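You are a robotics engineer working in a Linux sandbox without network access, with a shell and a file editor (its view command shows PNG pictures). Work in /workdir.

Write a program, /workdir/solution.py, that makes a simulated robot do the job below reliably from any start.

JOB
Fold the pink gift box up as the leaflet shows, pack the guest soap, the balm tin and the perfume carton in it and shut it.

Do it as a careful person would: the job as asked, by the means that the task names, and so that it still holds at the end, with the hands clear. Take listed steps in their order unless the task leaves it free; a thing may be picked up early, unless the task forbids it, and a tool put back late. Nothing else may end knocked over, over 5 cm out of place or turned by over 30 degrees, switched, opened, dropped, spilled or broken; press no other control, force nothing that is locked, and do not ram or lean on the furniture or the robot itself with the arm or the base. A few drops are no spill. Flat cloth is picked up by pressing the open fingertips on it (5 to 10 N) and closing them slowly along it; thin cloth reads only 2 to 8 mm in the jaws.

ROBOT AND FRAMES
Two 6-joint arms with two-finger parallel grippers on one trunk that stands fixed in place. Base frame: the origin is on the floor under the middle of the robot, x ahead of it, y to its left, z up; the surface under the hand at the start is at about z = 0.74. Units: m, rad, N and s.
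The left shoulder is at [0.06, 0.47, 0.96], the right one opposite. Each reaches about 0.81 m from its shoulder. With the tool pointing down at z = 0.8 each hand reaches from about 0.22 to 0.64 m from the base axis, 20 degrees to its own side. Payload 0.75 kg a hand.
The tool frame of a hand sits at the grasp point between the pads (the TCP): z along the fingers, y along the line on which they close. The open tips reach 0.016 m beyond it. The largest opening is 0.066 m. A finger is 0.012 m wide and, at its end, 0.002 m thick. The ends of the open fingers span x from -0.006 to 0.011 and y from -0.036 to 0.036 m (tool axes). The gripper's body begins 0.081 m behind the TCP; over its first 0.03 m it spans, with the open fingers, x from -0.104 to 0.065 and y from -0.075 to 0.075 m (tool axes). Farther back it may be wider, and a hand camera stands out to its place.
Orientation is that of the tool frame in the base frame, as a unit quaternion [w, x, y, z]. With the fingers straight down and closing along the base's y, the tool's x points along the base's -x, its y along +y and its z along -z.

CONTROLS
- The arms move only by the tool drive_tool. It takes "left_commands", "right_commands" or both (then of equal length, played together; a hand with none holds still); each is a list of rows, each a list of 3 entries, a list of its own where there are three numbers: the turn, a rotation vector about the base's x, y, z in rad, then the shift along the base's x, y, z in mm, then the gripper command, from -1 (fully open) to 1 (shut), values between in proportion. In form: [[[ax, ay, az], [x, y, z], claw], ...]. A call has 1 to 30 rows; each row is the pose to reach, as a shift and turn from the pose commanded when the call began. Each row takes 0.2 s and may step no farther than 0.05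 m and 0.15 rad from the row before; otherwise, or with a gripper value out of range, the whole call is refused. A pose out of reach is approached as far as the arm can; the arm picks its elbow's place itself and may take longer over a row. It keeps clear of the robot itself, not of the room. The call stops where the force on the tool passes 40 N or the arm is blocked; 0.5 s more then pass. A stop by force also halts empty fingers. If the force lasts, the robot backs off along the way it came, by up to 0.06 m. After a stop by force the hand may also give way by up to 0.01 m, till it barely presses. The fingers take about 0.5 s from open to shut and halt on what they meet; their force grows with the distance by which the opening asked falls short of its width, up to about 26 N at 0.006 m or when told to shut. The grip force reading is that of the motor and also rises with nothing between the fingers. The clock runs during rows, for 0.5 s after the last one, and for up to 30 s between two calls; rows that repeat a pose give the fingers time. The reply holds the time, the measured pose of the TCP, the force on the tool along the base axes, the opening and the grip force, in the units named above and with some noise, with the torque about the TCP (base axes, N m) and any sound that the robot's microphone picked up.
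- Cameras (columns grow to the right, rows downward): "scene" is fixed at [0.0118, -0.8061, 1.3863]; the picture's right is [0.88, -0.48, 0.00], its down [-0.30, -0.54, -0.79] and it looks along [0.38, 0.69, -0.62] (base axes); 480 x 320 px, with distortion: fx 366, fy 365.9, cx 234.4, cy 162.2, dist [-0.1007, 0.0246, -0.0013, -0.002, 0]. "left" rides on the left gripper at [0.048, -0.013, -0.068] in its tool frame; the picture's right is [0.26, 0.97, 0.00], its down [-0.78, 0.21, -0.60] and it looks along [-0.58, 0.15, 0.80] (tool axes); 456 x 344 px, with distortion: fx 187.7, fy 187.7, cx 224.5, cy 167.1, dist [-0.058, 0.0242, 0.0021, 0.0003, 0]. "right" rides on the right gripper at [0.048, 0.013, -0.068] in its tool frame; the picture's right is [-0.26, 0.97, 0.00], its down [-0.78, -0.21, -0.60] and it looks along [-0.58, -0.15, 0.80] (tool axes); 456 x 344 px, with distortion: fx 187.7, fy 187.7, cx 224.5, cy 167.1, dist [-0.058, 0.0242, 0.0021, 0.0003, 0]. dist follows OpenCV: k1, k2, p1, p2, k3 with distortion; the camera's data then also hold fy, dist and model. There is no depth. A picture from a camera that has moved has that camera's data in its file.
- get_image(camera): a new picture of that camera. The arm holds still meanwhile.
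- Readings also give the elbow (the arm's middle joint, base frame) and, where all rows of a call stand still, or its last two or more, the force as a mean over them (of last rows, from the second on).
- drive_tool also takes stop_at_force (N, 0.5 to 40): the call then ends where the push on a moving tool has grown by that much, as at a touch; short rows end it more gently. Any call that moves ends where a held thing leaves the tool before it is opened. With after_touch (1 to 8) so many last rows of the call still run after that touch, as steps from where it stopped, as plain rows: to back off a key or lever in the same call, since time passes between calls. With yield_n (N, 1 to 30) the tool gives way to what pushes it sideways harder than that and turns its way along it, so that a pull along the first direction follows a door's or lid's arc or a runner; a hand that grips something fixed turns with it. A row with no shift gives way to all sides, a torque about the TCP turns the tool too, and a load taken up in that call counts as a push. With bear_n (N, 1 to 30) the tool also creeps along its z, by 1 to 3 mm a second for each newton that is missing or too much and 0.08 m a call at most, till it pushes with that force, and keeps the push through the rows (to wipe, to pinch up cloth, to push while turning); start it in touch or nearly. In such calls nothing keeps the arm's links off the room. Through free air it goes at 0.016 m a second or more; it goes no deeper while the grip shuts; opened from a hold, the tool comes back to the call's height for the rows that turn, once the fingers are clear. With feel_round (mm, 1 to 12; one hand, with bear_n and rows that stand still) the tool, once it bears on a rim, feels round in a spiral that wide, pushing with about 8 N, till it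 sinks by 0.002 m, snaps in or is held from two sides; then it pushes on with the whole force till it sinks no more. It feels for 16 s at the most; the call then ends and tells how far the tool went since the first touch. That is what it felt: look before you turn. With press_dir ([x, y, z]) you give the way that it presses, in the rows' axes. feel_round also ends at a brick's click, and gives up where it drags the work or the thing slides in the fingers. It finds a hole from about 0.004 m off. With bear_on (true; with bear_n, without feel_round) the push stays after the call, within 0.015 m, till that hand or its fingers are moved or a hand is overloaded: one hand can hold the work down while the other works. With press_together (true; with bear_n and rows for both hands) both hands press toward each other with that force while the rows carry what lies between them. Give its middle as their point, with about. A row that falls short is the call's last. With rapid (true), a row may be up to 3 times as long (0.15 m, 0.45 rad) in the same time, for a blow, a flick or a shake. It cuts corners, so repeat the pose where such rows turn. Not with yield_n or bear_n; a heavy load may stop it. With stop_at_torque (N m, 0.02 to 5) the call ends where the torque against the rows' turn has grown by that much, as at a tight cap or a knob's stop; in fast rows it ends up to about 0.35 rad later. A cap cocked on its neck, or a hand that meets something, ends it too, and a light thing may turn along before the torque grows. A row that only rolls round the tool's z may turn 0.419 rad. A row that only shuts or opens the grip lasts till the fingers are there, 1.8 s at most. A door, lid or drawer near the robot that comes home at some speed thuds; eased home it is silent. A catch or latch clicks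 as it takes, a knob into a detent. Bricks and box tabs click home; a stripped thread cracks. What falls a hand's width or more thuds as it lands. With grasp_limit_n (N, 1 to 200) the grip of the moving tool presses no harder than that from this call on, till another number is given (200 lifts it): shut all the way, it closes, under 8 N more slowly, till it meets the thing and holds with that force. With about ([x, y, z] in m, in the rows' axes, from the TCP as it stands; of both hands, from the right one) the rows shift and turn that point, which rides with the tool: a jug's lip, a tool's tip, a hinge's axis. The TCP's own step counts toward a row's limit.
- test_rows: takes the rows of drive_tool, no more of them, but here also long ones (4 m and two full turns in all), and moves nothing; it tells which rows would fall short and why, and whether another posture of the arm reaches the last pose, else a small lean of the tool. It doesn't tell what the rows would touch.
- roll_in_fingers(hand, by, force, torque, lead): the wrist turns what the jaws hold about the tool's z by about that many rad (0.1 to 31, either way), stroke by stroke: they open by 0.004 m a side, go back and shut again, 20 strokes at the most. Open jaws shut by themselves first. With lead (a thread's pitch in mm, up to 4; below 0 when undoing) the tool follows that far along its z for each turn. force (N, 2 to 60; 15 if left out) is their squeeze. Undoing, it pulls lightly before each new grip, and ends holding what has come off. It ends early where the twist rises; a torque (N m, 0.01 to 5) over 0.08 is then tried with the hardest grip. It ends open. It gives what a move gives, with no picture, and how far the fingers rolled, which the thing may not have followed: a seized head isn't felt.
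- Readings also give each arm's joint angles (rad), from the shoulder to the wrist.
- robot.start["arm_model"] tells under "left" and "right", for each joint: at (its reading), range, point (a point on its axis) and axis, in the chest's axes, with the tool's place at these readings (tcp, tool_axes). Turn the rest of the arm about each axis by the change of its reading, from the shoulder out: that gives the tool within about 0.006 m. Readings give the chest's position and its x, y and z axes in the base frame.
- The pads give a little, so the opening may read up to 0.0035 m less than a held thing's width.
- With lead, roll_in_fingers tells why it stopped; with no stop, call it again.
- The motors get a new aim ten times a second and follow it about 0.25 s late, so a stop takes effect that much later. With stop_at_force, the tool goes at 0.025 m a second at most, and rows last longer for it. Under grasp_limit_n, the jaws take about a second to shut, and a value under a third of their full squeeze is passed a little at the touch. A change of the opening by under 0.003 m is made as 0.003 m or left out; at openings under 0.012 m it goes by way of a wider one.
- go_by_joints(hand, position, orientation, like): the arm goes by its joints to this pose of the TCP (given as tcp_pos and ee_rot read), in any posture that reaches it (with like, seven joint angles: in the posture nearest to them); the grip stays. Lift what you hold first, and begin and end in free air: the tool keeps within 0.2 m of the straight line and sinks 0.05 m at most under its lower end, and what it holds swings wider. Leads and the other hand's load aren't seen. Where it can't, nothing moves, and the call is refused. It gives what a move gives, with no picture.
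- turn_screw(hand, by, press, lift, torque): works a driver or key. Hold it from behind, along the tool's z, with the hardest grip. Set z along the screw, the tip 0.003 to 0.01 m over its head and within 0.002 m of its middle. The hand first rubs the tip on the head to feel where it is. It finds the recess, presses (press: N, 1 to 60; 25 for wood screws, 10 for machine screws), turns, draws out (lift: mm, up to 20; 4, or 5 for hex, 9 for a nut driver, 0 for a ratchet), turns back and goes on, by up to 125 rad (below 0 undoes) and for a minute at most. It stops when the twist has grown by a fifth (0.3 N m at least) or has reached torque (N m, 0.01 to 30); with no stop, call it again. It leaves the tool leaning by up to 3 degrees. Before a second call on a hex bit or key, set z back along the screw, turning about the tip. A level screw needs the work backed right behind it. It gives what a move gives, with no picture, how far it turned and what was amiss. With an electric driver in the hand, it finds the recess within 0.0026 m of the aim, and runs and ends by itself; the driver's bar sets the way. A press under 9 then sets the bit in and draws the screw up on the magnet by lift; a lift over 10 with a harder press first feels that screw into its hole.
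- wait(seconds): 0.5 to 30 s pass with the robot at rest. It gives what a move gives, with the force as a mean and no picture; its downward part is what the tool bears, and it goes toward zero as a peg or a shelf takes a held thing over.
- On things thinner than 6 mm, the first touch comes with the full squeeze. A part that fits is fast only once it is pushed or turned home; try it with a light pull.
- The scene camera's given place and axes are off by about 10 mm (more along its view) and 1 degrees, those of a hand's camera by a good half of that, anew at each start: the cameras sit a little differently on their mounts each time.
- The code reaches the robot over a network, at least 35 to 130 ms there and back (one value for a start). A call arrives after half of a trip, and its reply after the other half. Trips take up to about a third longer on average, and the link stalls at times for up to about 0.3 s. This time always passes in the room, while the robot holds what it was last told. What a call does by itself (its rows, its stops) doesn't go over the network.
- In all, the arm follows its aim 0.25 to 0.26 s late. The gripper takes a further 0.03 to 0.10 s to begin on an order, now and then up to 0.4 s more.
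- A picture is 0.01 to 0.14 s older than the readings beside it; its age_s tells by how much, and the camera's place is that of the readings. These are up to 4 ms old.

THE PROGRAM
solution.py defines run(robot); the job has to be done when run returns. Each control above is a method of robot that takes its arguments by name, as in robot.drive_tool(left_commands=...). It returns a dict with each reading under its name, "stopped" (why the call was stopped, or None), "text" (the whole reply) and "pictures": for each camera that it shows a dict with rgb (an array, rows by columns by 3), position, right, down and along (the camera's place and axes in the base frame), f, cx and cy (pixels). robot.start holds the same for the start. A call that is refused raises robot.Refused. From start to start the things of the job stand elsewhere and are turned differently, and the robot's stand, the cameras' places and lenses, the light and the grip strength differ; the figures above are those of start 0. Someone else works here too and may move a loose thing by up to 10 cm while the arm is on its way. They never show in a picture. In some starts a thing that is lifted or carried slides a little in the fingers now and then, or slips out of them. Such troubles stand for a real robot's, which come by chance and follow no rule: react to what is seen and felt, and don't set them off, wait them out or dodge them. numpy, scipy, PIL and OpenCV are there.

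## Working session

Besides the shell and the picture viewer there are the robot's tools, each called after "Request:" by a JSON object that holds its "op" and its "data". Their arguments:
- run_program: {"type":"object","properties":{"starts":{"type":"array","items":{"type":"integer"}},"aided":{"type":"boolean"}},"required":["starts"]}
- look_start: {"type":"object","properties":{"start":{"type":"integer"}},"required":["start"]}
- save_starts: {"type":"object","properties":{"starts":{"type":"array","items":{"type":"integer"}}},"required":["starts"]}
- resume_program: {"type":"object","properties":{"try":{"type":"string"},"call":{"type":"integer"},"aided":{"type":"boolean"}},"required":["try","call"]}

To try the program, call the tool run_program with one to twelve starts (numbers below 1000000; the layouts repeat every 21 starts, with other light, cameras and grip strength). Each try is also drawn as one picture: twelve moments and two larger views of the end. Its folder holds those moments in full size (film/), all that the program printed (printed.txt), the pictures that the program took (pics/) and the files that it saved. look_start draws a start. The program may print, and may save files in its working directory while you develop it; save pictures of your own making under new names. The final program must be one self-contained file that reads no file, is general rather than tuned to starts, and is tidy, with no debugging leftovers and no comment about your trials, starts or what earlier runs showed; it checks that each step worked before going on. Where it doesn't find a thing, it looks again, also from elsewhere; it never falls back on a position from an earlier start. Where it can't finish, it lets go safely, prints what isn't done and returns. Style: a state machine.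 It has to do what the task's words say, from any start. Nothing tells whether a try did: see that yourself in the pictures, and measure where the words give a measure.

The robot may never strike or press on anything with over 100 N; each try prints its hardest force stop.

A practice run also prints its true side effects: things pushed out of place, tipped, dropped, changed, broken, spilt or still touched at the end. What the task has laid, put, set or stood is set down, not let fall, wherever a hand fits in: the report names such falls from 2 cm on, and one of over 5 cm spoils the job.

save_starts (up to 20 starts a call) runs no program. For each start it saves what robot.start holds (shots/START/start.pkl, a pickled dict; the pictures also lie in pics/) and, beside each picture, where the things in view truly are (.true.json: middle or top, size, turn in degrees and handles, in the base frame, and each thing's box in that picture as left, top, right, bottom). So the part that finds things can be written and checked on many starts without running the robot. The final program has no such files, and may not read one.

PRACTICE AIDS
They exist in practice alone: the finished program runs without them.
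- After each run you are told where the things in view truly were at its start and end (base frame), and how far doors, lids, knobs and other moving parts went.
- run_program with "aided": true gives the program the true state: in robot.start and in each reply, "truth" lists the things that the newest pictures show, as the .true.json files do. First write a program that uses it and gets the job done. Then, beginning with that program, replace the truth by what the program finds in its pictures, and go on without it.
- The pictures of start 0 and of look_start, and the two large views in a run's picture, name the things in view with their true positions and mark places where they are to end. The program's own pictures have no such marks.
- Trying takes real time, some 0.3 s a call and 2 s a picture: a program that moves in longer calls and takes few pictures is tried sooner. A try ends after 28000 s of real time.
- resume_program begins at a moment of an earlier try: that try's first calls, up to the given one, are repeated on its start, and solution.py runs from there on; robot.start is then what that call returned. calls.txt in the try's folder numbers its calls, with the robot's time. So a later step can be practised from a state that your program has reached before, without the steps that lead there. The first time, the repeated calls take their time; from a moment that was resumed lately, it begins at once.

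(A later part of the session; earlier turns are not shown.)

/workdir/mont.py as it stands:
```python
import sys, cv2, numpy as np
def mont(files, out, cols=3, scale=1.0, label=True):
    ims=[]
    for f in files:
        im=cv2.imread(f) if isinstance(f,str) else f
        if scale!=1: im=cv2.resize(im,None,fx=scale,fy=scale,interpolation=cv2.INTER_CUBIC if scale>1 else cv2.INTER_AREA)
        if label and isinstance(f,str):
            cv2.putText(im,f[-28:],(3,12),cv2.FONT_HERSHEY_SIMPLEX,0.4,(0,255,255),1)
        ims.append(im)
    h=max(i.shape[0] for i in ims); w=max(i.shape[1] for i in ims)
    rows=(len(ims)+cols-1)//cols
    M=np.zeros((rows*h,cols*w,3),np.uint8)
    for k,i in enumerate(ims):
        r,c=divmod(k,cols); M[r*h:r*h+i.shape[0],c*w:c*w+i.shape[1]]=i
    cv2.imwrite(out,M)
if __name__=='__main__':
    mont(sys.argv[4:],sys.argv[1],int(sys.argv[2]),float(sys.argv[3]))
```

Request:
{"op": "run_program", "data": {"starts": [219,1002,1110,1053,1037,1088], "aided": true}}

```text
start 219: the program ran to its end; ended at 986 s after 486 calls; force stops 0; side effects: none; picture: runs/086_start219/film.png
truly, at the start (base frame, m): pink gift box middle [0.409, -0.014, 0.741], turned -93.0 degrees; guest soap middle [0.355, 0.165, 0.749], turned -107.0 degrees; pink gift box inside top [0.41, -0.014, 0.743], turned -93.0 degrees; balm tin middle [0.297, 0.244, 0.749], turned 177.0 degrees; perfume carton middle [0.488, -0.274, 0.75], turned 97.0 degrees; pink gift box left front ear middle [0.336, 0.097, 0.741], turned to -0.0 degrees (shut 90.0, open 0.0); pink gift box right front ear middle [0.324, -0.117, 0.741], turned to -0.0 degrees (shut 90.0, open 0.0); pink gift box left side middle [0.414, 0.093, 0.741], turned to 0.0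 degrees (shut 90.0, open 0.0); pink gift box right side middle [0.403, -0.121, 0.741], turned to 0.0 degrees (shut 90.0, open 0.0); pink gift box front wall middle [0.332, -0.01, 0.741], turned to -0.0 degrees (shut 90.0, open 0.0); pink gift box wall top middle [0.308, -0.009, 0.741], turned to -0.0 degrees (shut 90.0, open 0.0); pink gift box inner wall middle [0.284, -0.007, 0.741], turned to 0.0 degrees (shut 90.0, open 0.0); pink gift box right back ear middle [0.48, -0.125, 0.741], turned to 0.0 degrees (shut 90.0, open 0.0); pink gift box left back ear middle [0.491, 0.089, 0.741], turned to 0.0 degrees (shut 90.0, open 0.0); pink gift box back wall middle [0.486, -0.018, 0.741], turned to -0.0 degrees (shut 90.0, open 0.0); pink gift box right lid wing middle [0.555, -0.118, 0.741], turned to 0.0 degrees (shut 90.0, open 0.0)
truly, at the end (base frame, m): pink gift box inside top [0.373, -0.017, 0.743], turned 0.0 degrees; pink gift box wall top middle [0.372, -0.073, 0.782], turned to 95.0 degrees (shut 90.0, open 0.0); pink gift box front wall middle [0.372, -0.076, 0.762], turned to 89.3 degrees (shut 90.0, open 0.0); pink gift box inner wall middle [0.372, -0.069, 0.762], turned to 83.9 degrees (shut 90.0, open 0.0); pink gift box lid flap middle [0.373, -0.064, 0.76], turned to 83.0 degrees (shut 90.0, open 0.0); pink gift box left side middle [0.286, -0.019, 0.762], turned to 89.9 degrees (shut 90.0, open 0.0); pink gift box left lid wing middle [0.291, -0.013, 0.764], turned to 90.9 degrees (shut 90.0, open 0.0); pink gift box lid middle [0.373, -0.012, 0.779], turned to 96.3 degrees (shut 90.0, open 0.0); pink gift box back wall middle [0.373, 0.038, 0.762], turned to 87.3 degrees (shut 90.0, open 0.0)
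truly, parts that move: pink gift box left front ear turns from 90 (shut) to 0 (open) degrees: -0 at the start, -6.1 to 143.9 on the way, 89.5 at the end; pink gift box right front ear turns from 90 (shut) to 0 (open) degrees: -0 at the start, -7.7 to 149.4 on the way, 89.5 at the end; pink gift box left side turns from 90 (shut) to 0 (open) degrees: 0 at the start, 0 to 138.5 on the way, 89.9 at the end; pink gift box right side turns from 90 (shut) to 0 (open) degrees: 0 at the start, 0 to 139.4 on the way, 90.7 at the end; pink gift box front wall turns from 90 (shut) to 0 (open) degrees: -0 at the start, -0.1 to 90.4 on the way, 89.3 at the end; pink gift box wall top turns from 90 (shut) to 0 (open) degrees: -0 at the start, -0 to 142.2 on the way, 95 at the end; pink gift box inner wall turns from 90 (shut) to 0 (open) degrees: 0 at the start, -2 to 107.4 on the way, 83.9 at the end; pink gift box right back ear turns from 90 (shut) to 0 (open) degrees: 0 at the start, -7.7 to 172 on the way, 90.3 at the end
The box is folded, packed and shut.
calls 487 pics 145 cpu 18 clock 986.3

start 1002: the program ran to its end; ended at 1043 s after 504 calls; force stops 0; side effects: none; picture: runs/086_start1002/film.png
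truly, at the start (base frame, m): pink gift box middle [0.321, 0.021, 0.741], turned -122.0 degrees; guest soap middle [0.553, 0.141, 0.749], turned 117.0 degrees; pink gift box inside top [0.323, 0.02, 0.743], turned -122.0 degrees; balm tin middle [0.454, 0.204, 0.749], turned -22.0 degrees; perfume carton middle [0.463, -0.25, 0.75], turned -110.0 degrees; pink gift box left side middle [0.378, 0.112, 0.741], turned to 0.0 degrees (shut 90.0, open 0.0); pink gift box left front ear middle [0.311, 0.154, 0.741], turned to -0.0 degrees (shut 90.0, open 0.0); pink gift box left back ear middle [0.443, 0.072, 0.741], turned to 0.0 degrees (shut 90.0, open 0.0); pink gift box right back ear middle [0.33, -0.11, 0.741], turned to 0.0 degrees (shut 90.0, open 0.0); pink gift box right lid wing middle [0.4, -0.141, 0.741], turned to 0.0 degrees (shut 90.0, open 0.0); pink gift box right side middle [0.265, -0.07, 0.741], turned to 0.0 degrees (shut 90.0, open 0.0); pink gift box back wall middle [0.387, -0.019, 0.741], turned to -0.0 degrees (shut 90.0, open 0.0); pink gift box lid middle [0.448, -0.057, 0.741], turned to -0.0 degrees (shut 90.0, open 0.0); pink gift box left lid wing middle [0.501, 0.024, 0.741], turned to 0.0 degrees (shut 90.0, open 0.0); pink gift box right front ear middle [0.198, -0.028, 0.741], turned to -0.0 degrees (shut 90.0, open 0.0); pink gift box lid flap middle [0.506, -0.093, 0.741], turned to 0.0 degrees (shut 90.0, open 0.0)
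truly, at the end (base frame, m): pink gift box inside top [0.378, -0.031, 0.743], turned -1.0 degrees; pink gift box wall top middle [0.377, -0.087, 0.782], turned to 94.7 degrees (shut 90.0, open 0.0); pink gift box front wall middle [0.377, -0.09, 0.762], turned to 89.3 degrees (shut 90.0, open 0.0); pink gift box inner wall middle [0.377, -0.083, 0.762], turned to 84.3 degrees (shut 90.0, open 0.0); pink gift box left side middle [0.291, -0.032, 0.762], turned to 89.7 degrees (shut 90.0, open 0.0); pink gift box left lid wing middle [0.296, -0.027, 0.765], turned to 90.7 degrees (shut 90.0, open 0.0); pink gift box lid middle [0.378, -0.026, 0.78], turned to 96.0 degrees (shut 90.0, open 0.0); pink gift box back wall middle [0.379, 0.025, 0.762], turned to 87.2 degrees (shut 90.0, open 0.0)
truly, parts that move: pink gift box left side turns from 90 (shut) to 0 (open) degrees: 0 at the start, 0 to 138.2 on the way, 89.7 at the end; pink gift box left front ear turns from 90 (shut) to 0 (open) degrees: -0 at the start, -5.6 to 143.7 on the way, 89.5 at the end; pink gift box left back ear turns from 90 (shut) to 0 (open) degrees: 0 at the start, -5.6 to 172 on the way, 89.3 at the end; pink gift box right back ear turns from 90 (shut) to 0 (open) degrees: 0 at the start, -7.8 to 172 on the way, 89.3 at the end; pink gift box right lid wing turns from 90 (shut) to 0 (open) degrees: 0 at the start, 0 to 172 on the way, 90.7 at the end; pink gift box right side turns from 90 (shut) to 0 (open) degrees: 0 at the start, 0 to 139.5 on the way, 89.7 at the end; pink gift box back wall turns from 90 (shut) to 0 (open) degrees: -0 at the start, -0.9 to 90.7 on the way, 87.2 at the end; pink gift box lid turns from 90 (shut) to 0 (open) degrees: -0 at the start, -0.9 to 96 on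 the way, 96 at the end
The box is folded, packed and shut.
calls 505 pics 150 cpu 18 clock 1043.2

start 1110: the program ran to its end; ended at 1067 s after 521 calls; force stops 0; side effects: none; picture: runs/086_start1110/film.png
truly, at the start (base frame, m): pink gift box middle [0.41, -0.023, 0.741], turned -156.0 degrees; guest soap middle [0.56, 0.323, 0.749], turned -13.0 degrees; pink gift box inside top [0.411, -0.025, 0.743], turned -156.0 degrees; balm tin middle [0.47, 0.217, 0.749], turned -72.0 degrees; perfume carton middle [0.404, -0.303, 0.75], turned -45.0 degrees; pink gift box inner wall middle [0.359, 0.091, 0.741], turned to 0.0 degrees (shut 90.0, open 0.0); pink gift box right side middle [0.312, -0.067, 0.741], turned to 0.0 degrees (shut 90.0, open 0.0); pink gift box left front ear middle [0.476, 0.093, 0.741], turned to -0.0 degrees (shut 90.0, open 0.0); pink gift box right back ear middle [0.344, -0.136, 0.741], turned to 0.0 degrees (shut 90.0, open 0.0); pink gift box wall top middle [0.369, 0.069, 0.741], turned to -0.0 degrees (shut 90.0, open 0.0); pink gift box right front ear middle [0.281, 0.005, 0.741], turned to -0.0 degrees (shut 90.0, open 0.0); pink gift box front wall middle [0.379, 0.048, 0.741], turned to -0.0 degrees (shut 90.0, open 0.0); pink gift box right lid wing middle [0.384, -0.201, 0.741], turned to 0.0 degrees (shut 90.0, open 0.0); pink gift box back wall middle [0.442, -0.094, 0.741], turned to -0.0 degrees (shut 90.0, open 0.0); pink gift box left side middle [0.508, 0.021, 0.741], turned to 0.0 degrees (shut 90.0, open 0.0); pink gift box lid middle [0.471, -0.159, 0.741], turned to -0.0 degrees (shut 90.0, open 0.0)
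truly, at the end (base frame, m): pink gift box inside top [0.375, -0.015, 0.743], turned -1.0 degrees; pink gift box wall top middle [0.374, -0.07, 0.782], turned to 94.8 degrees (shut 90.0, open 0.0); pink gift box front wall middle [0.373, -0.074, 0.762], turned to 89.3 degrees (shut 90.0, open 0.0); pink gift box inner wall middle [0.374, -0.066, 0.762], turned to 84.2 degrees (shut 90.0, open 0.0); pink gift box back wall middle [0.376, 0.041, 0.762], turned to 87.2 degrees (shut 90.0, open 0.0); pink gift box left side middle [0.288, -0.015, 0.762], turned to 89.8 degrees (shut 90.0, open 0.0); pink gift box lid middle [0.375, -0.01, 0.78], turned to 96.1 degrees (shut 90.0, open 0.0); pink gift box left lid wing middle [0.293, -0.01, 0.765], turned to 91.2 degrees (shut 90.0, open 0.0)
truly, parts that move: pink gift box inner wall turns from 90 (shut) to 0 (open) degrees: 0 at the start, -1 to 106.4 on the way, 84.2 at the end; pink gift box right side turns from 90 (shut) to 0 (open) degrees: 0 at the start, 0 to 138 on the way, 89.8 at the end; pink gift box left front ear turns from 90 (shut) to 0 (open) degrees: -0 at the start, -6.5 to 143.8 on the way, 89.5 at the end; pink gift box right back ear turns from 90 (shut) to 0 (open) degrees: 0 at the start, -5.1 to 172 on the way, 89.3 at the end; pink gift box wall top turns from 90 (shut) to 0 (open) degrees: -0 at the start, -0 to 136.9 on the way, 94.8 at the end; pink gift box right front ear turns from 90 (shut) to 0 (open) degrees: -0 at the start, -5.1 to 146 on the way, 89.5 at the end; pink gift box front wall turns from 90 (shut) to 0 (open) degrees: -0 at the start, -0.1 to 90.6 on the way, 89.3 at the end; pink gift box right lid wing turns from 90 (shut) to 0 (open) degrees: 0 at the start, 0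 to 172 on the way, 90.9 at the end
The box is folded, packed and shut.
calls 522 pics 156 cpu 19 clock 1066.9

start 1053: the program ran to its end; ended at 1073 s after 528 calls; force stops 0; side effects: none; picture: runs/086_start1053/film.png
truly, at the start (base frame, m): pink gift box middle [0.411, -0.049, 0.741], turned 107.0 degrees; guest soap middle [0.396, 0.135, 0.749], turned -68.0 degrees; pink gift box inside top [0.41, -0.05, 0.743], turned 107.0 degrees; balm tin middle [0.52, 0.209, 0.749], turned 92.0 degrees; perfume carton middle [0.378, -0.267, 0.75], turned -158.0 degrees; pink gift box right side middle [0.379, 0.053, 0.741], turned to 0.0 degrees (shut 90.0, open 0.0); pink gift box right back ear middle [0.306, 0.03, 0.741], turned to 0.0 degrees (shut 90.0, open 0.0); pink gift box right front ear middle [0.455, 0.076, 0.741], turned to -0.0 degrees (shut 90.0, open 0.0); pink gift box right lid wing middle [0.238, -0.003, 0.741], turned to 0.0 degrees (shut 90.0, open 0.0); pink gift box left lid wing middle [0.296, -0.187, 0.741], turned to 0.0 degrees (shut 90.0, open 0.0); pink gift box back wall middle [0.338, -0.073, 0.741], turned to -0.0 degrees (shut 90.0, open 0.0); pink gift box left back ear middle [0.371, -0.174, 0.741], turned to 0.0 degrees (shut 90.0, open 0.0); pink gift box lid middle [0.269, -0.094, 0.741], turned to -0.0 degrees (shut 90.0, open 0.0); pink gift box front wall middle [0.485, -0.026, 0.741], turned to -0.0 degrees (shut 90.0, open 0.0); pink gift box lid flap middle [0.205, -0.114, 0.741], turned to 0.0 degrees (shut 90.0, open 0.0); pink gift box wall top middle [0.508, -0.019, 0.741], turned to -0.0 degrees (shut 90.0, open 0.0)
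truly, at the end (base frame, m): pink gift box inside top [0.379, -0.039, 0.743], turned -1.0 degrees; pink gift box wall top middle [0.378, -0.094, 0.782], turned to 95.0 degrees (shut 90.0, open 0.0); pink gift box front wall middle [0.378, -0.097, 0.762], turned to 89.3 degrees (shut 90.0, open 0.0); pink gift box inner wall middle [0.378, -0.09, 0.762], turned to 84.0 degrees (shut 90.0, open 0.0); pink gift box left side middle [0.292, -0.039, 0.762], turned to 89.8 degrees (shut 90.0, open 0.0); pink gift box left lid wing middle [0.297, -0.033, 0.764], turned to 90.8 degrees (shut 90.0, open 0.0); pink gift box lid middle [0.379, -0.033, 0.779], turned to 96.4 degrees (shut 90.0, open 0.0)
truly, parts that move: pink gift box right side turns from 90 (shut) to 0 (open) degrees: 0 at the start, 0 to 138.7 on the way, 89.8 at the end; pink gift box right back ear turns from 90 (shut) to 0 (open) degrees: 0 at the start, -6.5 to 172 on the way, 89.4 at the end; pink gift box right front ear turns from 90 (shut) to 0 (open) degrees: -0 at the start, -6.6 to 145.7 on the way, 89.5 at the end; pink gift box right lid wing turns from 90 (shut) to 0 (open) degrees: 0 at the start, 0 to 172 on the way, 90.6 at the end; pink gift box left lid wing turns from 90 (shut) to 0 (open) degrees: 0 at the start, 0 to 172 on the way, 90.8 at the end; pink gift box back wall turns from 90 (shut) to 0 (open) degrees: -0 at the start, -0.8 to 91.1 on the way, 87.2 at the end; pink gift box left back ear turns from 90 (shut) to 0 (open) degrees: 0 at the start, -6.8 to 172 on the way, 89.4 at the end; pink gift box lid turns from 90 (shut) to 0 (open) degrees: -0 at the start, -1.9 to 96.4 on the way, 96.4 at the end
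The box is folded, packed and shut.
calls 529 pics 155 cpu 19 clock 1073.1

start 1037: the program ran to its end; ended at 998 s after 494 calls; force stops 0; side effects: none; picture: runs/086_start1037/film.png
truly, at the start (base frame, m): pink gift box middle [0.401, -0.006, 0.741], turned -50.0 degrees; guest soap middle [0.307, 0.18, 0.749], turned -173.0 degrees; pink gift box inside top [0.402, -0.004, 0.743], turned -50.0 degrees; balm tin middle [0.448, 0.268, 0.749], turned 65.0 degrees; perfume carton middle [0.517, -0.375, 0.75], turned -164.0 degrees; pink gift box wall top middle [0.323, -0.07, 0.741], turned to -0.0 degrees (shut 90.0, open 0.0); pink gift box inner wall middle [0.305, -0.086, 0.741], turned to 0.0 degrees (shut 90.0, open 0.0); pink gift box front wall middle [0.341, -0.055, 0.741], turned to -0.0 degrees (shut 90.0, open 0.0); pink gift box right front ear middle [0.409, -0.138, 0.741], turned to -0.0 degrees (shut 90.0, open 0.0); pink gift box right side middle [0.469, -0.088, 0.741], turned to 0.0 degrees (shut 90.0, open 0.0); pink gift box left front ear middle [0.271, 0.026, 0.741], turned to -0.0 degrees (shut 90.0, open 0.0); pink gift box left back ear middle [0.391, 0.126, 0.741], turned to 0.0 degrees (shut 90.0, open 0.0); pink gift box left side middle [0.332, 0.077, 0.741], turned to 0.0 degrees (shut 90.0, open 0.0); pink gift box left lid wing middle [0.455, 0.166, 0.741], turned to 0.0 degrees (shut 90.0, open 0.0); pink gift box back wall middle [0.46, 0.044, 0.741], turned to -0.0 degrees (shut 90.0, open 0.0); pink gift box right back ear middle [0.528, -0.038, 0.741], turned to 0.0 degrees (shut 90.0, open 0.0)
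truly, at the end (base frame, m): pink gift box inside top [0.37, -0.023, 0.743], turned -1.0 degrees; pink gift box wall top middle [0.369, -0.078, 0.782], turned to 95.0 degrees (shut 90.0, open 0.0); pink gift box front wall middle [0.369, -0.082, 0.762], turned to 89.3 degrees (shut 90.0, open 0.0); pink gift box inner wall middle [0.369, -0.075, 0.762], turned to 84.0 degrees (shut 90.0, open 0.0); pink gift box lid flap middle [0.369, -0.07, 0.76], turned to 83.1 degrees (shut 90.0, open 0.0); pink gift box back wall middle [0.371, 0.033, 0.762], turned to 87.2 degrees (shut 90.0, open 0.0); pink gift box left side middle [0.283, -0.023, 0.762], turned to 89.8 degrees (shut 90.0, open 0.0); pink gift box lid middle [0.37, -0.018, 0.779], turned to 96.2 degrees (shut 90.0, open 0.0); pink gift box left lid wing middle [0.288, -0.018, 0.765], turned to 90.5 degrees (shut 90.0, open 0.0)
truly, parts that move: pink gift box wall top turns from 90 (shut) to 0 (open) degrees: -0 at the start, -0 to 95 on the way, 95 at the end; pink gift box inner wall turns from 90 (shut) to 0 (open) degrees: 0 at the start, 0 to 93.4 on the way, 84 at the end; pink gift box front wall turns from 90 (shut) to 0 (open) degrees: -0 at the start, -0 to 89.4 on the way, 89.3 at the end; pink gift box right front ear turns from 90 (shut) to 0 (open) degrees: -0 at the start, -0 to 89.5 on the way, 89.5 at the end; pink gift box right side turns from 90 (shut) to 0 (open) degrees: 0 at the start, 0 to 89.8 on the way, 89.8 at the end; pink gift box left front ear turns from 90 (shut) to 0 (open) degrees: -0 at the start, -0 to 89.5 on the way, 89.5 at the end; pink gift box left back ear turns from 90 (shut) to 0 (open) degrees: 0 at the start, 0 to 91.1 on the way, 89.3 at the end; pink gift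 box left side turns from 90 (shut) to 0 (open) degrees: 0 at the start, 0 to 89.8 on the way, 89.8 at the end
The box is folded, packed and shut.
calls 495 pics 149 cpu 18 clock 998.1

start 1088: the program ran to its end; ended at 996 s after 494 calls; force stops 0; side effects: none; picture: runs/086_start1088/film.png
truly, at the start (base frame, m): pink gift box middle [0.455, -0.096, 0.741], turned -146.0 degrees; guest soap middle [0.324, 0.154, 0.749], turned 69.0 degrees; pink gift box inside top [0.456, -0.098, 0.743], turned -146.0 degrees; balm tin middle [0.495, 0.18, 0.749], turned -11.0 degrees; perfume carton middle [0.256, -0.245, 0.75], turned 131.0 degrees; pink gift box right side middle [0.366, -0.157, 0.741], turned to 0.0 degrees (shut 90.0, open 0.0); pink gift box right front ear middle [0.322, -0.091, 0.741], turned to -0.0 degrees (shut 90.0, open 0.0); pink gift box right back ear middle [0.41, -0.22, 0.741], turned to 0.0 degrees (shut 90.0, open 0.0); pink gift box front wall middle [0.411, -0.032, 0.741], turned to -0.0 degrees (shut 90.0, open 0.0); pink gift box wall top middle [0.398, -0.013, 0.741], turned to -0.0 degrees (shut 90.0, open 0.0); pink gift box inner wall middle [0.385, 0.007, 0.741], turned to 0.0 degrees (shut 90.0, open 0.0); pink gift box right lid wing middle [0.46, -0.276, 0.741], turned to 0.0 degrees (shut 90.0, open 0.0); pink gift box back wall middle [0.498, -0.16, 0.741], turned to -0.0 degrees (shut 90.0, open 0.0); pink gift box lid middle [0.539, -0.219, 0.741], turned to -0.0 degrees (shut 90.0, open 0.0); pink gift box left side middle [0.543, -0.036, 0.741], turned to 0.0 degrees (shut 90.0, open 0.0); pink gift box left front ear middle [0.499, 0.029, 0.741], turned to -0.0 degrees (shut 90.0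, open 0.0)
truly, at the end (base frame, m): pink gift box inside top [0.389, -0.038, 0.743], turned -2.0 degrees; pink gift box wall top middle [0.388, -0.094, 0.782], turned to 95.0 degrees (shut 90.0, open 0.0); pink gift box front wall middle [0.387, -0.097, 0.762], turned to 89.3 degrees (shut 90.0, open 0.0); pink gift box inner wall middle [0.388, -0.09, 0.762], turned to 84.0 degrees (shut 90.0, open 0.0); pink gift box left side middle [0.303, -0.037, 0.762], turned to 89.8 degrees (shut 90.0, open 0.0); pink gift box left lid wing middle [0.308, -0.032, 0.764], turned to 90.8 degrees (shut 90.0, open 0.0); pink gift box lid middle [0.389, -0.033, 0.779], turned to 96.3 degrees (shut 90.0, open 0.0)
truly, parts that move: pink gift box right side turns from 90 (shut) to 0 (open) degrees: 0 at the start, 0 to 137.9 on the way, 89.8 at the end; pink gift box right front ear turns from 90 (shut) to 0 (open) degrees: -0 at the start, -5 to 144.4 on the way, 89.5 at the end; pink gift box right back ear turns from 90 (shut) to 0 (open) degrees: 0 at the start, -5 to 172 on the way, 89.3 at the end; pink gift box front wall turns from 90 (shut) to 0 (open) degrees: -0 at the start, -0.1 to 90.6 on the way, 89.3 at the end; pink gift box wall top turns from 90 (shut) to 0 (open) degrees: -0 at the start, -0 to 139.1 on the way, 95 at the end; pink gift box inner wall turns from 90 (shut) to 0 (open) degrees: 0 at the start, -1.4 to 106.5 on the way, 84 at the end; pink gift box right lid wing turns from 90 (shut) to 0 (open) degrees: 0 at the start, 0 to 172 on the way, 91.1 at the end; pink gift box back wall turns from 90 (shut) to 0 (open) degrees: -0 at the start, -0.8 to 90.7 on the way, 87.2 at the end
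The box is folded, packed and shut.
calls 495 pics 148 cpu 18 clock 995.9
```

```bash
cd /workdir && ls && cat tr.sh packed.sh && ./tr.sh 86
```

```text
L.py
__pycache__
at.py
ba.py
cal13.pkl
cal4.pkl
cal7.pkl
cams.py
cast.py
cls.py
cz.py
d.sh
dev
dry.py
e1.py
ed.py
ez.py
fing.py
fl.py
fm.pkl
fm.py
fmax.py
gd.py
ge.py
gf.pkl
gifts.pkl
hid.py
hs.py
hv.py
je.py
lag.py
lay.py
lib.py
lv.py
mk.sh
mont.py
outline.py
packed.sh
pics
pl.py
replay.py
rooms.pkl
rooms.py
runs
shots
sl.py
sm.py
sol_063.py
sol_065.py
sol_075.py
sol_078.py
sol_084.py
sol_085.py
solution.py
src
src_058
src_064
src_065
src_075
src_078
src_084
src_085
start0
su.py
sv.py
t.py
t2.py
tr.sh
v.png
view
views.pkl
#!/bin/bash
for d in /workdir/runs/$(printf %03d $1)_start*; do echo "== $(basename $d) $(tail -1 $d/detail.txt)"; grep -v '^\.' $d/detail.txt | awk '/^\[/{l=$1} /Trouble|EXC|Gave/{print l, $0}' | cut -c1-130; done
#!/bin/bash
fs=""; for d in runs/$(printf %03d $1)_start*; do fs="$fs $d/pics/$(ls $d/pics | grep png | tail -9 | head -1)"; done; shift
python3 mont.py view/x.png 5 0.7 $fs "$@"
== 086_start1002 calls 505 pics 150 cpu 18 clock 1043.2
[431] Trouble at 'pack': the balm tin isn't in the fingers
== 086_start1037 calls 495 pics 149 cpu 18 clock 998.1
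[42] Trouble at 'clear': the guest soap isn't in the fingers
== 086_start1053 calls 529 pics 155 cpu 19 clock 1073.1
[111] Trouble at 'sides': the edge of the right side slipped off the finger
== 086_start1088 calls 495 pics 148 cpu 18 clock 995.9
== 086_start1110 calls 522 pics 156 cpu 19 clock 1066.9
[423] Trouble at 'pack': the guest soap isn't in the fingers
[483] Trouble at 'shut': the box isn't where it was
== 086_start219 calls 487 pics 145 cpu 18 clock 986.3
[397] Trouble at 'pack': stopped in row 6 (left hand): the held thing left the tool; the commanded pose is now the measured one
```

```bash
cd /workdir && ./packed.sh 86; diff -r src_085 src
```

```text
diff -r src_085/20_model.py src/20_model.py
114d113
< CARTON = Gift("perfume carton", 34, 78, 20)
116c115,116
< GIFTS = SOAP, CARTON, TIN
---
> CARTON = Gift("perfume carton", 34, 78, 20)
> GIFTS = SOAP, TIN, CARTON
diff -r src_085/45_poses.py src/45_poses.py
197c197,198
< BERTH = {SOAP: V(-47, 3, 0), TIN: V(3, 3, 50), CARTON: V(49, 3, 0)}
---
> # The tin lies toward the back, clear of the finger that sets the carton down.
> BERTH = {SOAP: V(-47, 3, 0), TIN: V(3, 23, 50), CARTON: V(49, 3, 0)}
```

View /workdir/view/x.png

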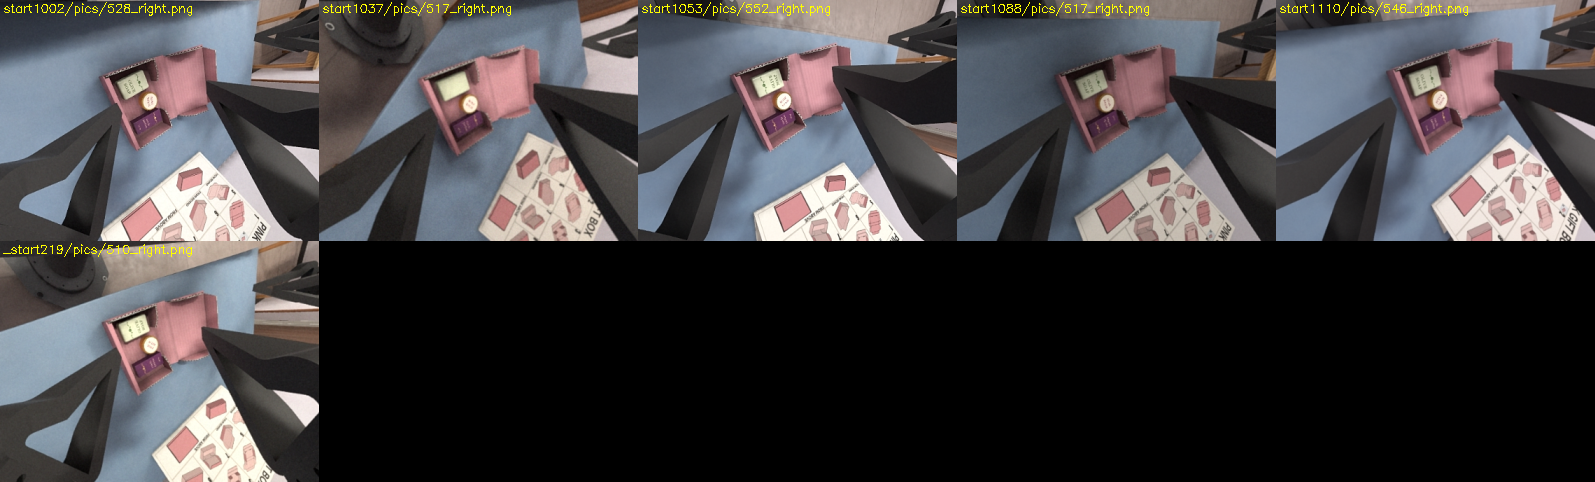

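```bash
cd /workdir && cat d.sh; ./d.sh 86 1110 415 500 | cut -c1-200 | head -150
```

```text
#!/bin/bash
# d.sh RUN START [from to]: overview, or details between two calls
f=$(ls /workdir/runs/$(printf %03d $1)_start$2/detail.txt)
if [ -z "$3" ]; then grep -v '^\.' $f; else awk -v a=$3 -v b=$4 '{ if (match($0,/^[.[][0-9]+/)) n=substr($0,2,RLENGTH-1)+0; if (n>=a && n<=b) print }' $f; fi
.415 swing:1875 l[5.7 198.7 36.2] e[3.2 4.3 -1.7] w57.1 | @=(385,-8,0) flap=26
.416 swing:1877 l[5.4 168.2 30.6] e[2.9 5.1 -3.3] w57.1 | @=(386,-9,0) tilt=20 lid=0 flap=119
.417 swing:1878 l[4. 220.6 91.5] e[1.5 -0.8 1.5] w55.9 | flap=59
.418 fold_on_lid:2129 r[-0.5 111.1 28.4] e[-3. -1. -6.2] w0.0 | @=(386,-13,0) tilt=0
.419 fold_on_lid:2130 r[2.1 111.7 87.5] e[-0.4 0.2 -3.1] w0.0 |
.420 look:1538 r[-70.7 44.6 172.1] e[2. -1.8 -1.1] w66.0 l[-74.9 234.8 174.2] e[-0.4 0.2 1.1] w66.0 |
  LOOK err[-5.9 -5.1  0. ] mis 0.000 back 22/20 flap 65/59 w+ 96/91 w- 97/92 |
[423] 871.1 flap
[423] 871.1 pack
.423 rest:1494 r[-107.7 -322.4 307.3] e[-0.6 -0.5 3.9] w66.0 l[-107.5 361.4 309.4] e[-0.5 1.3 5.4] w66.0 |
.424 pick:1638 l[176.8 336.8 78.6] e[-0. 0.5 0.8] w66.0 |
  GIFT guest soap [554.9 315.8 -12.2] [-5.1 -7.2  0.8]
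.426 pick:1648 l[174.2 331.5 7.9] e[-0.1 0.8 0.1] w60.0 |
.427 pick:1651 l[174.7 331.2 6.9] e[0.4 0.5 -0.9] w0.2 |
Trouble at 'pack': the guest soap isn't in the fingers
[428] 887.6 recover
.428 let_go:1504 l[178. 348.9 82.2] e[-0.2 -0. -2.3] w0.0 |
.429 rest:1494 r[-108. -322.8 307.9] e[-1. -0.8 4.5] w66.0 |
.431 rest:1494 l[-107.1 363.1 306.5] e[-0.2 3. 2.5] w66.0 |
.433 look:1538 r[-74.2 -73.5 172.8] e[-0.6 -0.1 -0.3] w66.0 l[-73.2 114.9 176. ] e[0.5 0.2 2.9] w66.0 |
  LOOK err[-7.  -3.7 -0.2] mis 0.000 flap 65/59 w+ 96/91 w- 97/92 |
[436] 901.0 pack
.436 rest:1494 r[-106.1 -324.4 307.9] e[-1.2 -0.7 4.4] w66.0 l[-108.9 358.8 308.7] e[-2. 0.5 4.7] w66.0 |
.437 pick:1638 l[174.1 329.2 76.9] e[-0.3 -0.6 -0.9] w66.0 |
  GIFT guest soap [563.1 236.9 -12.2] [ -4.9 -10.1  -0.2]
.439 pick:1638 l[180.2 249.8 77.1] e[-2.6 -1.1 -0.7] w66.0 |
  GIFT guest soap [563.6 240.8 -12.2] [-4.4 -6.2 -0.2]
.441 pick:1648 l[182.6 255.2 7.6] e[-0.6 0.3 -0.2] w60.2 |
.442 pick:1651 l[183.9 255.8 6.6] e[0.6 0.9 -1.2] w41.5 |
.443 put:1666 l[-47.8 -0.8 100.9] e[-0.8 -0.7 -1.6] w41.5 |
.444 hovermis 0.007
.445 set_down:1680 l[-47.8 2.4 7. ] e[-0.8 2.6 -3.8] w41.5 | @=(381,-14,0)
.446 set_down:1682 l[-47.1 1.1 6.6] e[-0.1 1.3 -4.1] w48.5 | @=(378,-14,0) back=21
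.447 set_down:1683 l[-47.6 -0.1 78.3] e[-0.6 0.1 -2.4] w65.5 | @=(377,-14,0)
.449 pack:2160 l[-49.9 -0.8 140.6] e[-2.9 -0.6 -3.4] w65.5 |
.450 look:1538 r[-72.2 -61.6 205.8] e[1.1 2. 2.7] w66.0 l[-73.1 124.5 207.2] e[0.8 0. 4.1] w65.5 |
  LOOK err[-6.6 -4.8 -0.5] mis 0.000 flap 65/59 w+ 96/91 w- 97/92 |
[453] 933.1 pack
.453 rest:1494 r[-95.1 -323.8 308. ] e[-0.6 -1.8 4.5] w66.0 l[-100.9 361.4 309. ] e[-0.7 1.4 5. ] w65.5 |
.454 pick:1638 l[192.1 462.1 76.7] e[1.1 2.4 -1.1] w65.5 |
  GIFT balm tin [559.2 439.   21.5] [-0.8 -5.  52.5]
.456 pick:1648 l[186.8 458.9 6.9] e[-1.4 0.2 -0.9] w61.7 |
.457 pick:1651 l[186.4 455.9 6.8] e[-1.7 -2.8 -0.9] w42.2 |
.458 put:1666 l[4.3 21.2 102.9] e[-1.2 0.2 0.3] w42.0 |
.459 hovermis 0.001
.460 set_down:1680 l[6.3 21.7 14.1] e[0.8 0.8 3.3] w42.0 |
.461 set_down:1682 l[6.6 21.8 12. ] e[1.2 0.8 1.3] w49.0 |
.462 set_down:1683 l[3.2 21.3 77.7] e[-2.2 0.3 -3. ] w66.0 |
.464 pack:2160 l[2.8 19.5 141.4] e[-2.6 -1.5 -2.7] w66.0 |
.465 look:1538 r[-71.5 -64. 203.2] e[1.3 -0. 0.1] w66.0 l[-73. 125.7 205.2] e[1.4 1.6 2.1] w66.0 |
  LOOK err[-7.1 -4.6 -0.4] mis 0.000 flap 65/59 w+ 96/91 w- 97/92 |
[468] 963.1 pack
.468 rest:1494 r[-97. -323.2 308.4] e[-2.6 -1. 4.9] w66.0 l[-102.4 361.3 308.3] e[-3. 1.5 4.3] w66.0 |
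.469 pick:1638 r[34.8 -306. 80.5] e[0.4 0.4 2.7] w66.0 |
  GIFT perfume carton [ 399.2 -323.4   43.8] [-11.8  -6.4  -1.2]
.471 pick:1648 r[33.6 -307.4 10.3] e[-0.1 -0.4 2.5] w52.1 |
.472 pick:1651 r[33.1 -307.4 9. ] e[-0.6 -0.5 1.3] w33.6 |
.473 put:1666 r[47.1 4.9 65.3] e[-1.9 -1.3 -0.1] w33.6 |
.474 hovermis 0.005
.475 set_down:1680 r[46.3 5.4 11.3] e[-2.7 -0.7 0.5] w33.6 | @=(378,-12,0)
.476 set_down:1682 r[47. 5.3 5.5] e[-2. -0.9 -5.2] w40.6 | @=(379,-11,0)
.477 set_down:1683 r[48.4 4.9 75.5] e[-0.6 -1.3 -5.3] w65.5 |
.479 pack:2160 r[47. 5.9 140.9] e[-2. -0.3 -3.2] w65.5 |
.480 look:1538 r[-73.5 -64.5 204.6] e[-0.6 -0.6 1.5] w65.5 l[-72.4 120.8 203. ] e[2. -3.4 -0.1] w66.0 |
  LOOK err[-6.3 -5.6 -0.2] mis 0.000 flap 65/59 w+ 96/91 w- 97/92 |
[483] 991.8 pack
[483] 991.8 shut
.483 hover:1513 r[0.5 -41. 75.8] e[0.5 -1. -1.4] w29.5 |
.484 hovermis 0.076
Trouble at 'shut': the box isn't where it was
[485] 996.7 recover
.485 let_go:1504 r[0.3 -106.3 113.1] e[0.1 -0.6 0.6] w41.5 |
.486 rest:1494 r[-98.5 -325.2 307.8] e[-0.3 -1.3 4.4] w65.5 |
.488 rest:1494 l[-105.3 357.3 308.4] e[-4.3 -0.8 4.4] w66.0 |
.490 look:1538 r[-73. -73.4 175.5] e[0.2 0.3 2.4] w65.5 l[-74.4 116.2 173.9] e[-0.4 1.7 0.8] w66.0 |
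  LOOK err[-6.6 -4.  -0.4] mis 0.000 back 21/21 lid -2/-0 flap 65/59 w+ 96/91 w- 97/92 |
[493] 1013.6 shut
.493 hover:1513 r[0.4 -41.7 76.6] e[0.4 -1.7 -0.6] w29.5 |
.494 hovermis 0.071
.495 raise_lid:2182 r[0.3 -40.1 52.8] e[0.3 -0. 2.6] w29.3 | top=92 inner=87
.496 raise_lid:2183 l[3. 225. 13.5] e[0.5 -0. 0.9] w0.0 | @=(379,-12,0) top=95 inner=84
.497 raise_lid:2185 l[5.1 144. 46.5] e[2.6 -0.2 0.8] w0.0 | @=(379,-11,0) back=38
.498 raise_lid:2191 l[4.2 37.6 58.6] e[1.7 0.2 0.6] w62.6 | @=(379,-12,0) back=91 lid=48
.499 raise_lid:2192 l[5. 37.3 58.4] e[2.5 0.5 1.2] w62.9 |
.500 raise_lid:2193 r[4. -96.7 80.6] e[1.5 -1.7 0.7] w0.0 | @=(379,-13,0)
```

```bash
cd /workdir && grep -n "def hover" -A28 src/*.py | cut -c1-150; for d in runs/08[0-46]_start*; do [ -f $d/detail.txt ] && echo -n "$(basename $d): " && awk '/\] [0-9.]+ shut/{s=1} s&&/hovermis/{printf "%s ", $3} END{print ""}' $d/detail.txt; done
```

```text
src/50_job.py:146:    def hover(self, arm, pose):
src/50_job.py-147-        """Go to a pose over the box and see from there that the box hasn't moved."""
src/50_job.py-148-        self.work(arm, pose, pose, grasp_limit_n=HARD_GRIP)
src/50_job.py-149-        self.check_box(arm)
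src/50_job.py-150-
src/50_job.py-151-    def pin(self, arm, pose, force):
src/50_job.py-152-        """Hold the card down with the fingertips."""
src/50_job.py-153-        self.hover(arm, pose.raised(70))
src/50_job.py-154-        self.work(arm, pose, pose.pushing(z=-force), step=12)
src/50_job.py-155-
src/50_job.py-156-    def check_pinch(self, arm, what):
src/50_job.py-157-        if not 1 < arm.width < 5:
src/50_job.py-158-            raise Trouble(f"the {what} isn't in the fingers")
src/50_job.py-159-
src/50_job.py-160-    # ---- looking
src/50_job.py-161-
src/50_job.py-162-    def check_box(self, arm):
src/50_job.py-163-        """See that the box hasn't moved; each alarm in a state makes the test more lenient."""
src/50_job.py-164-        limit = 0.05 + 0.03 * self.alarms[self.state]
src/50_job.py-165-        if misfit([self.rig.picture(arm)], self.box, self.room.leaflet) > limit:
src/50_job.py-166-            self.alarms[self.state] += 1
src/50_job.py-167-            raise Trouble("the box isn't where it was")
src/50_job.py-168-
src/50_job.py-169-    def look(self, *unsure, at=(0, 20, 10)):
src/50_job.py-170-        """Measure the box from both hands; if the fit is poor, again from farther off."""
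src/50_job.py-171-        for search, distance, tilt in ((False, 300, 38), (True, 420, 40), (True, 480, 30)):
src/50_job.py-172-            target = placed(V(at), self.box.place)[0]
src/50_job.py-173-            self.rig.move({arm: self.rising(arm) + [self.outlook(arm, target, distance, tilt)]
src/50_job.py-174-                           for arm in self.arms})
080_start1053: 
081_start1053: 
082_start1053: 
083_start1053: 
084_start1002: 0.003 
084_start1012: 0.000 
084_start1026: 0.001 
084_start1053: 0.010 
084_start1110: 0.043 
084_start1121: 0.034 
084_start1124: 0.005 
084_start1132: 0.000 
084_start129: 0.005 
086_start1002: 0.002 
086_start1037: 0.002 
086_start1053: 0.008 
086_start1088: 0.002 
086_start1110: 0.076 0.071 
086_start219: 0.006 
```

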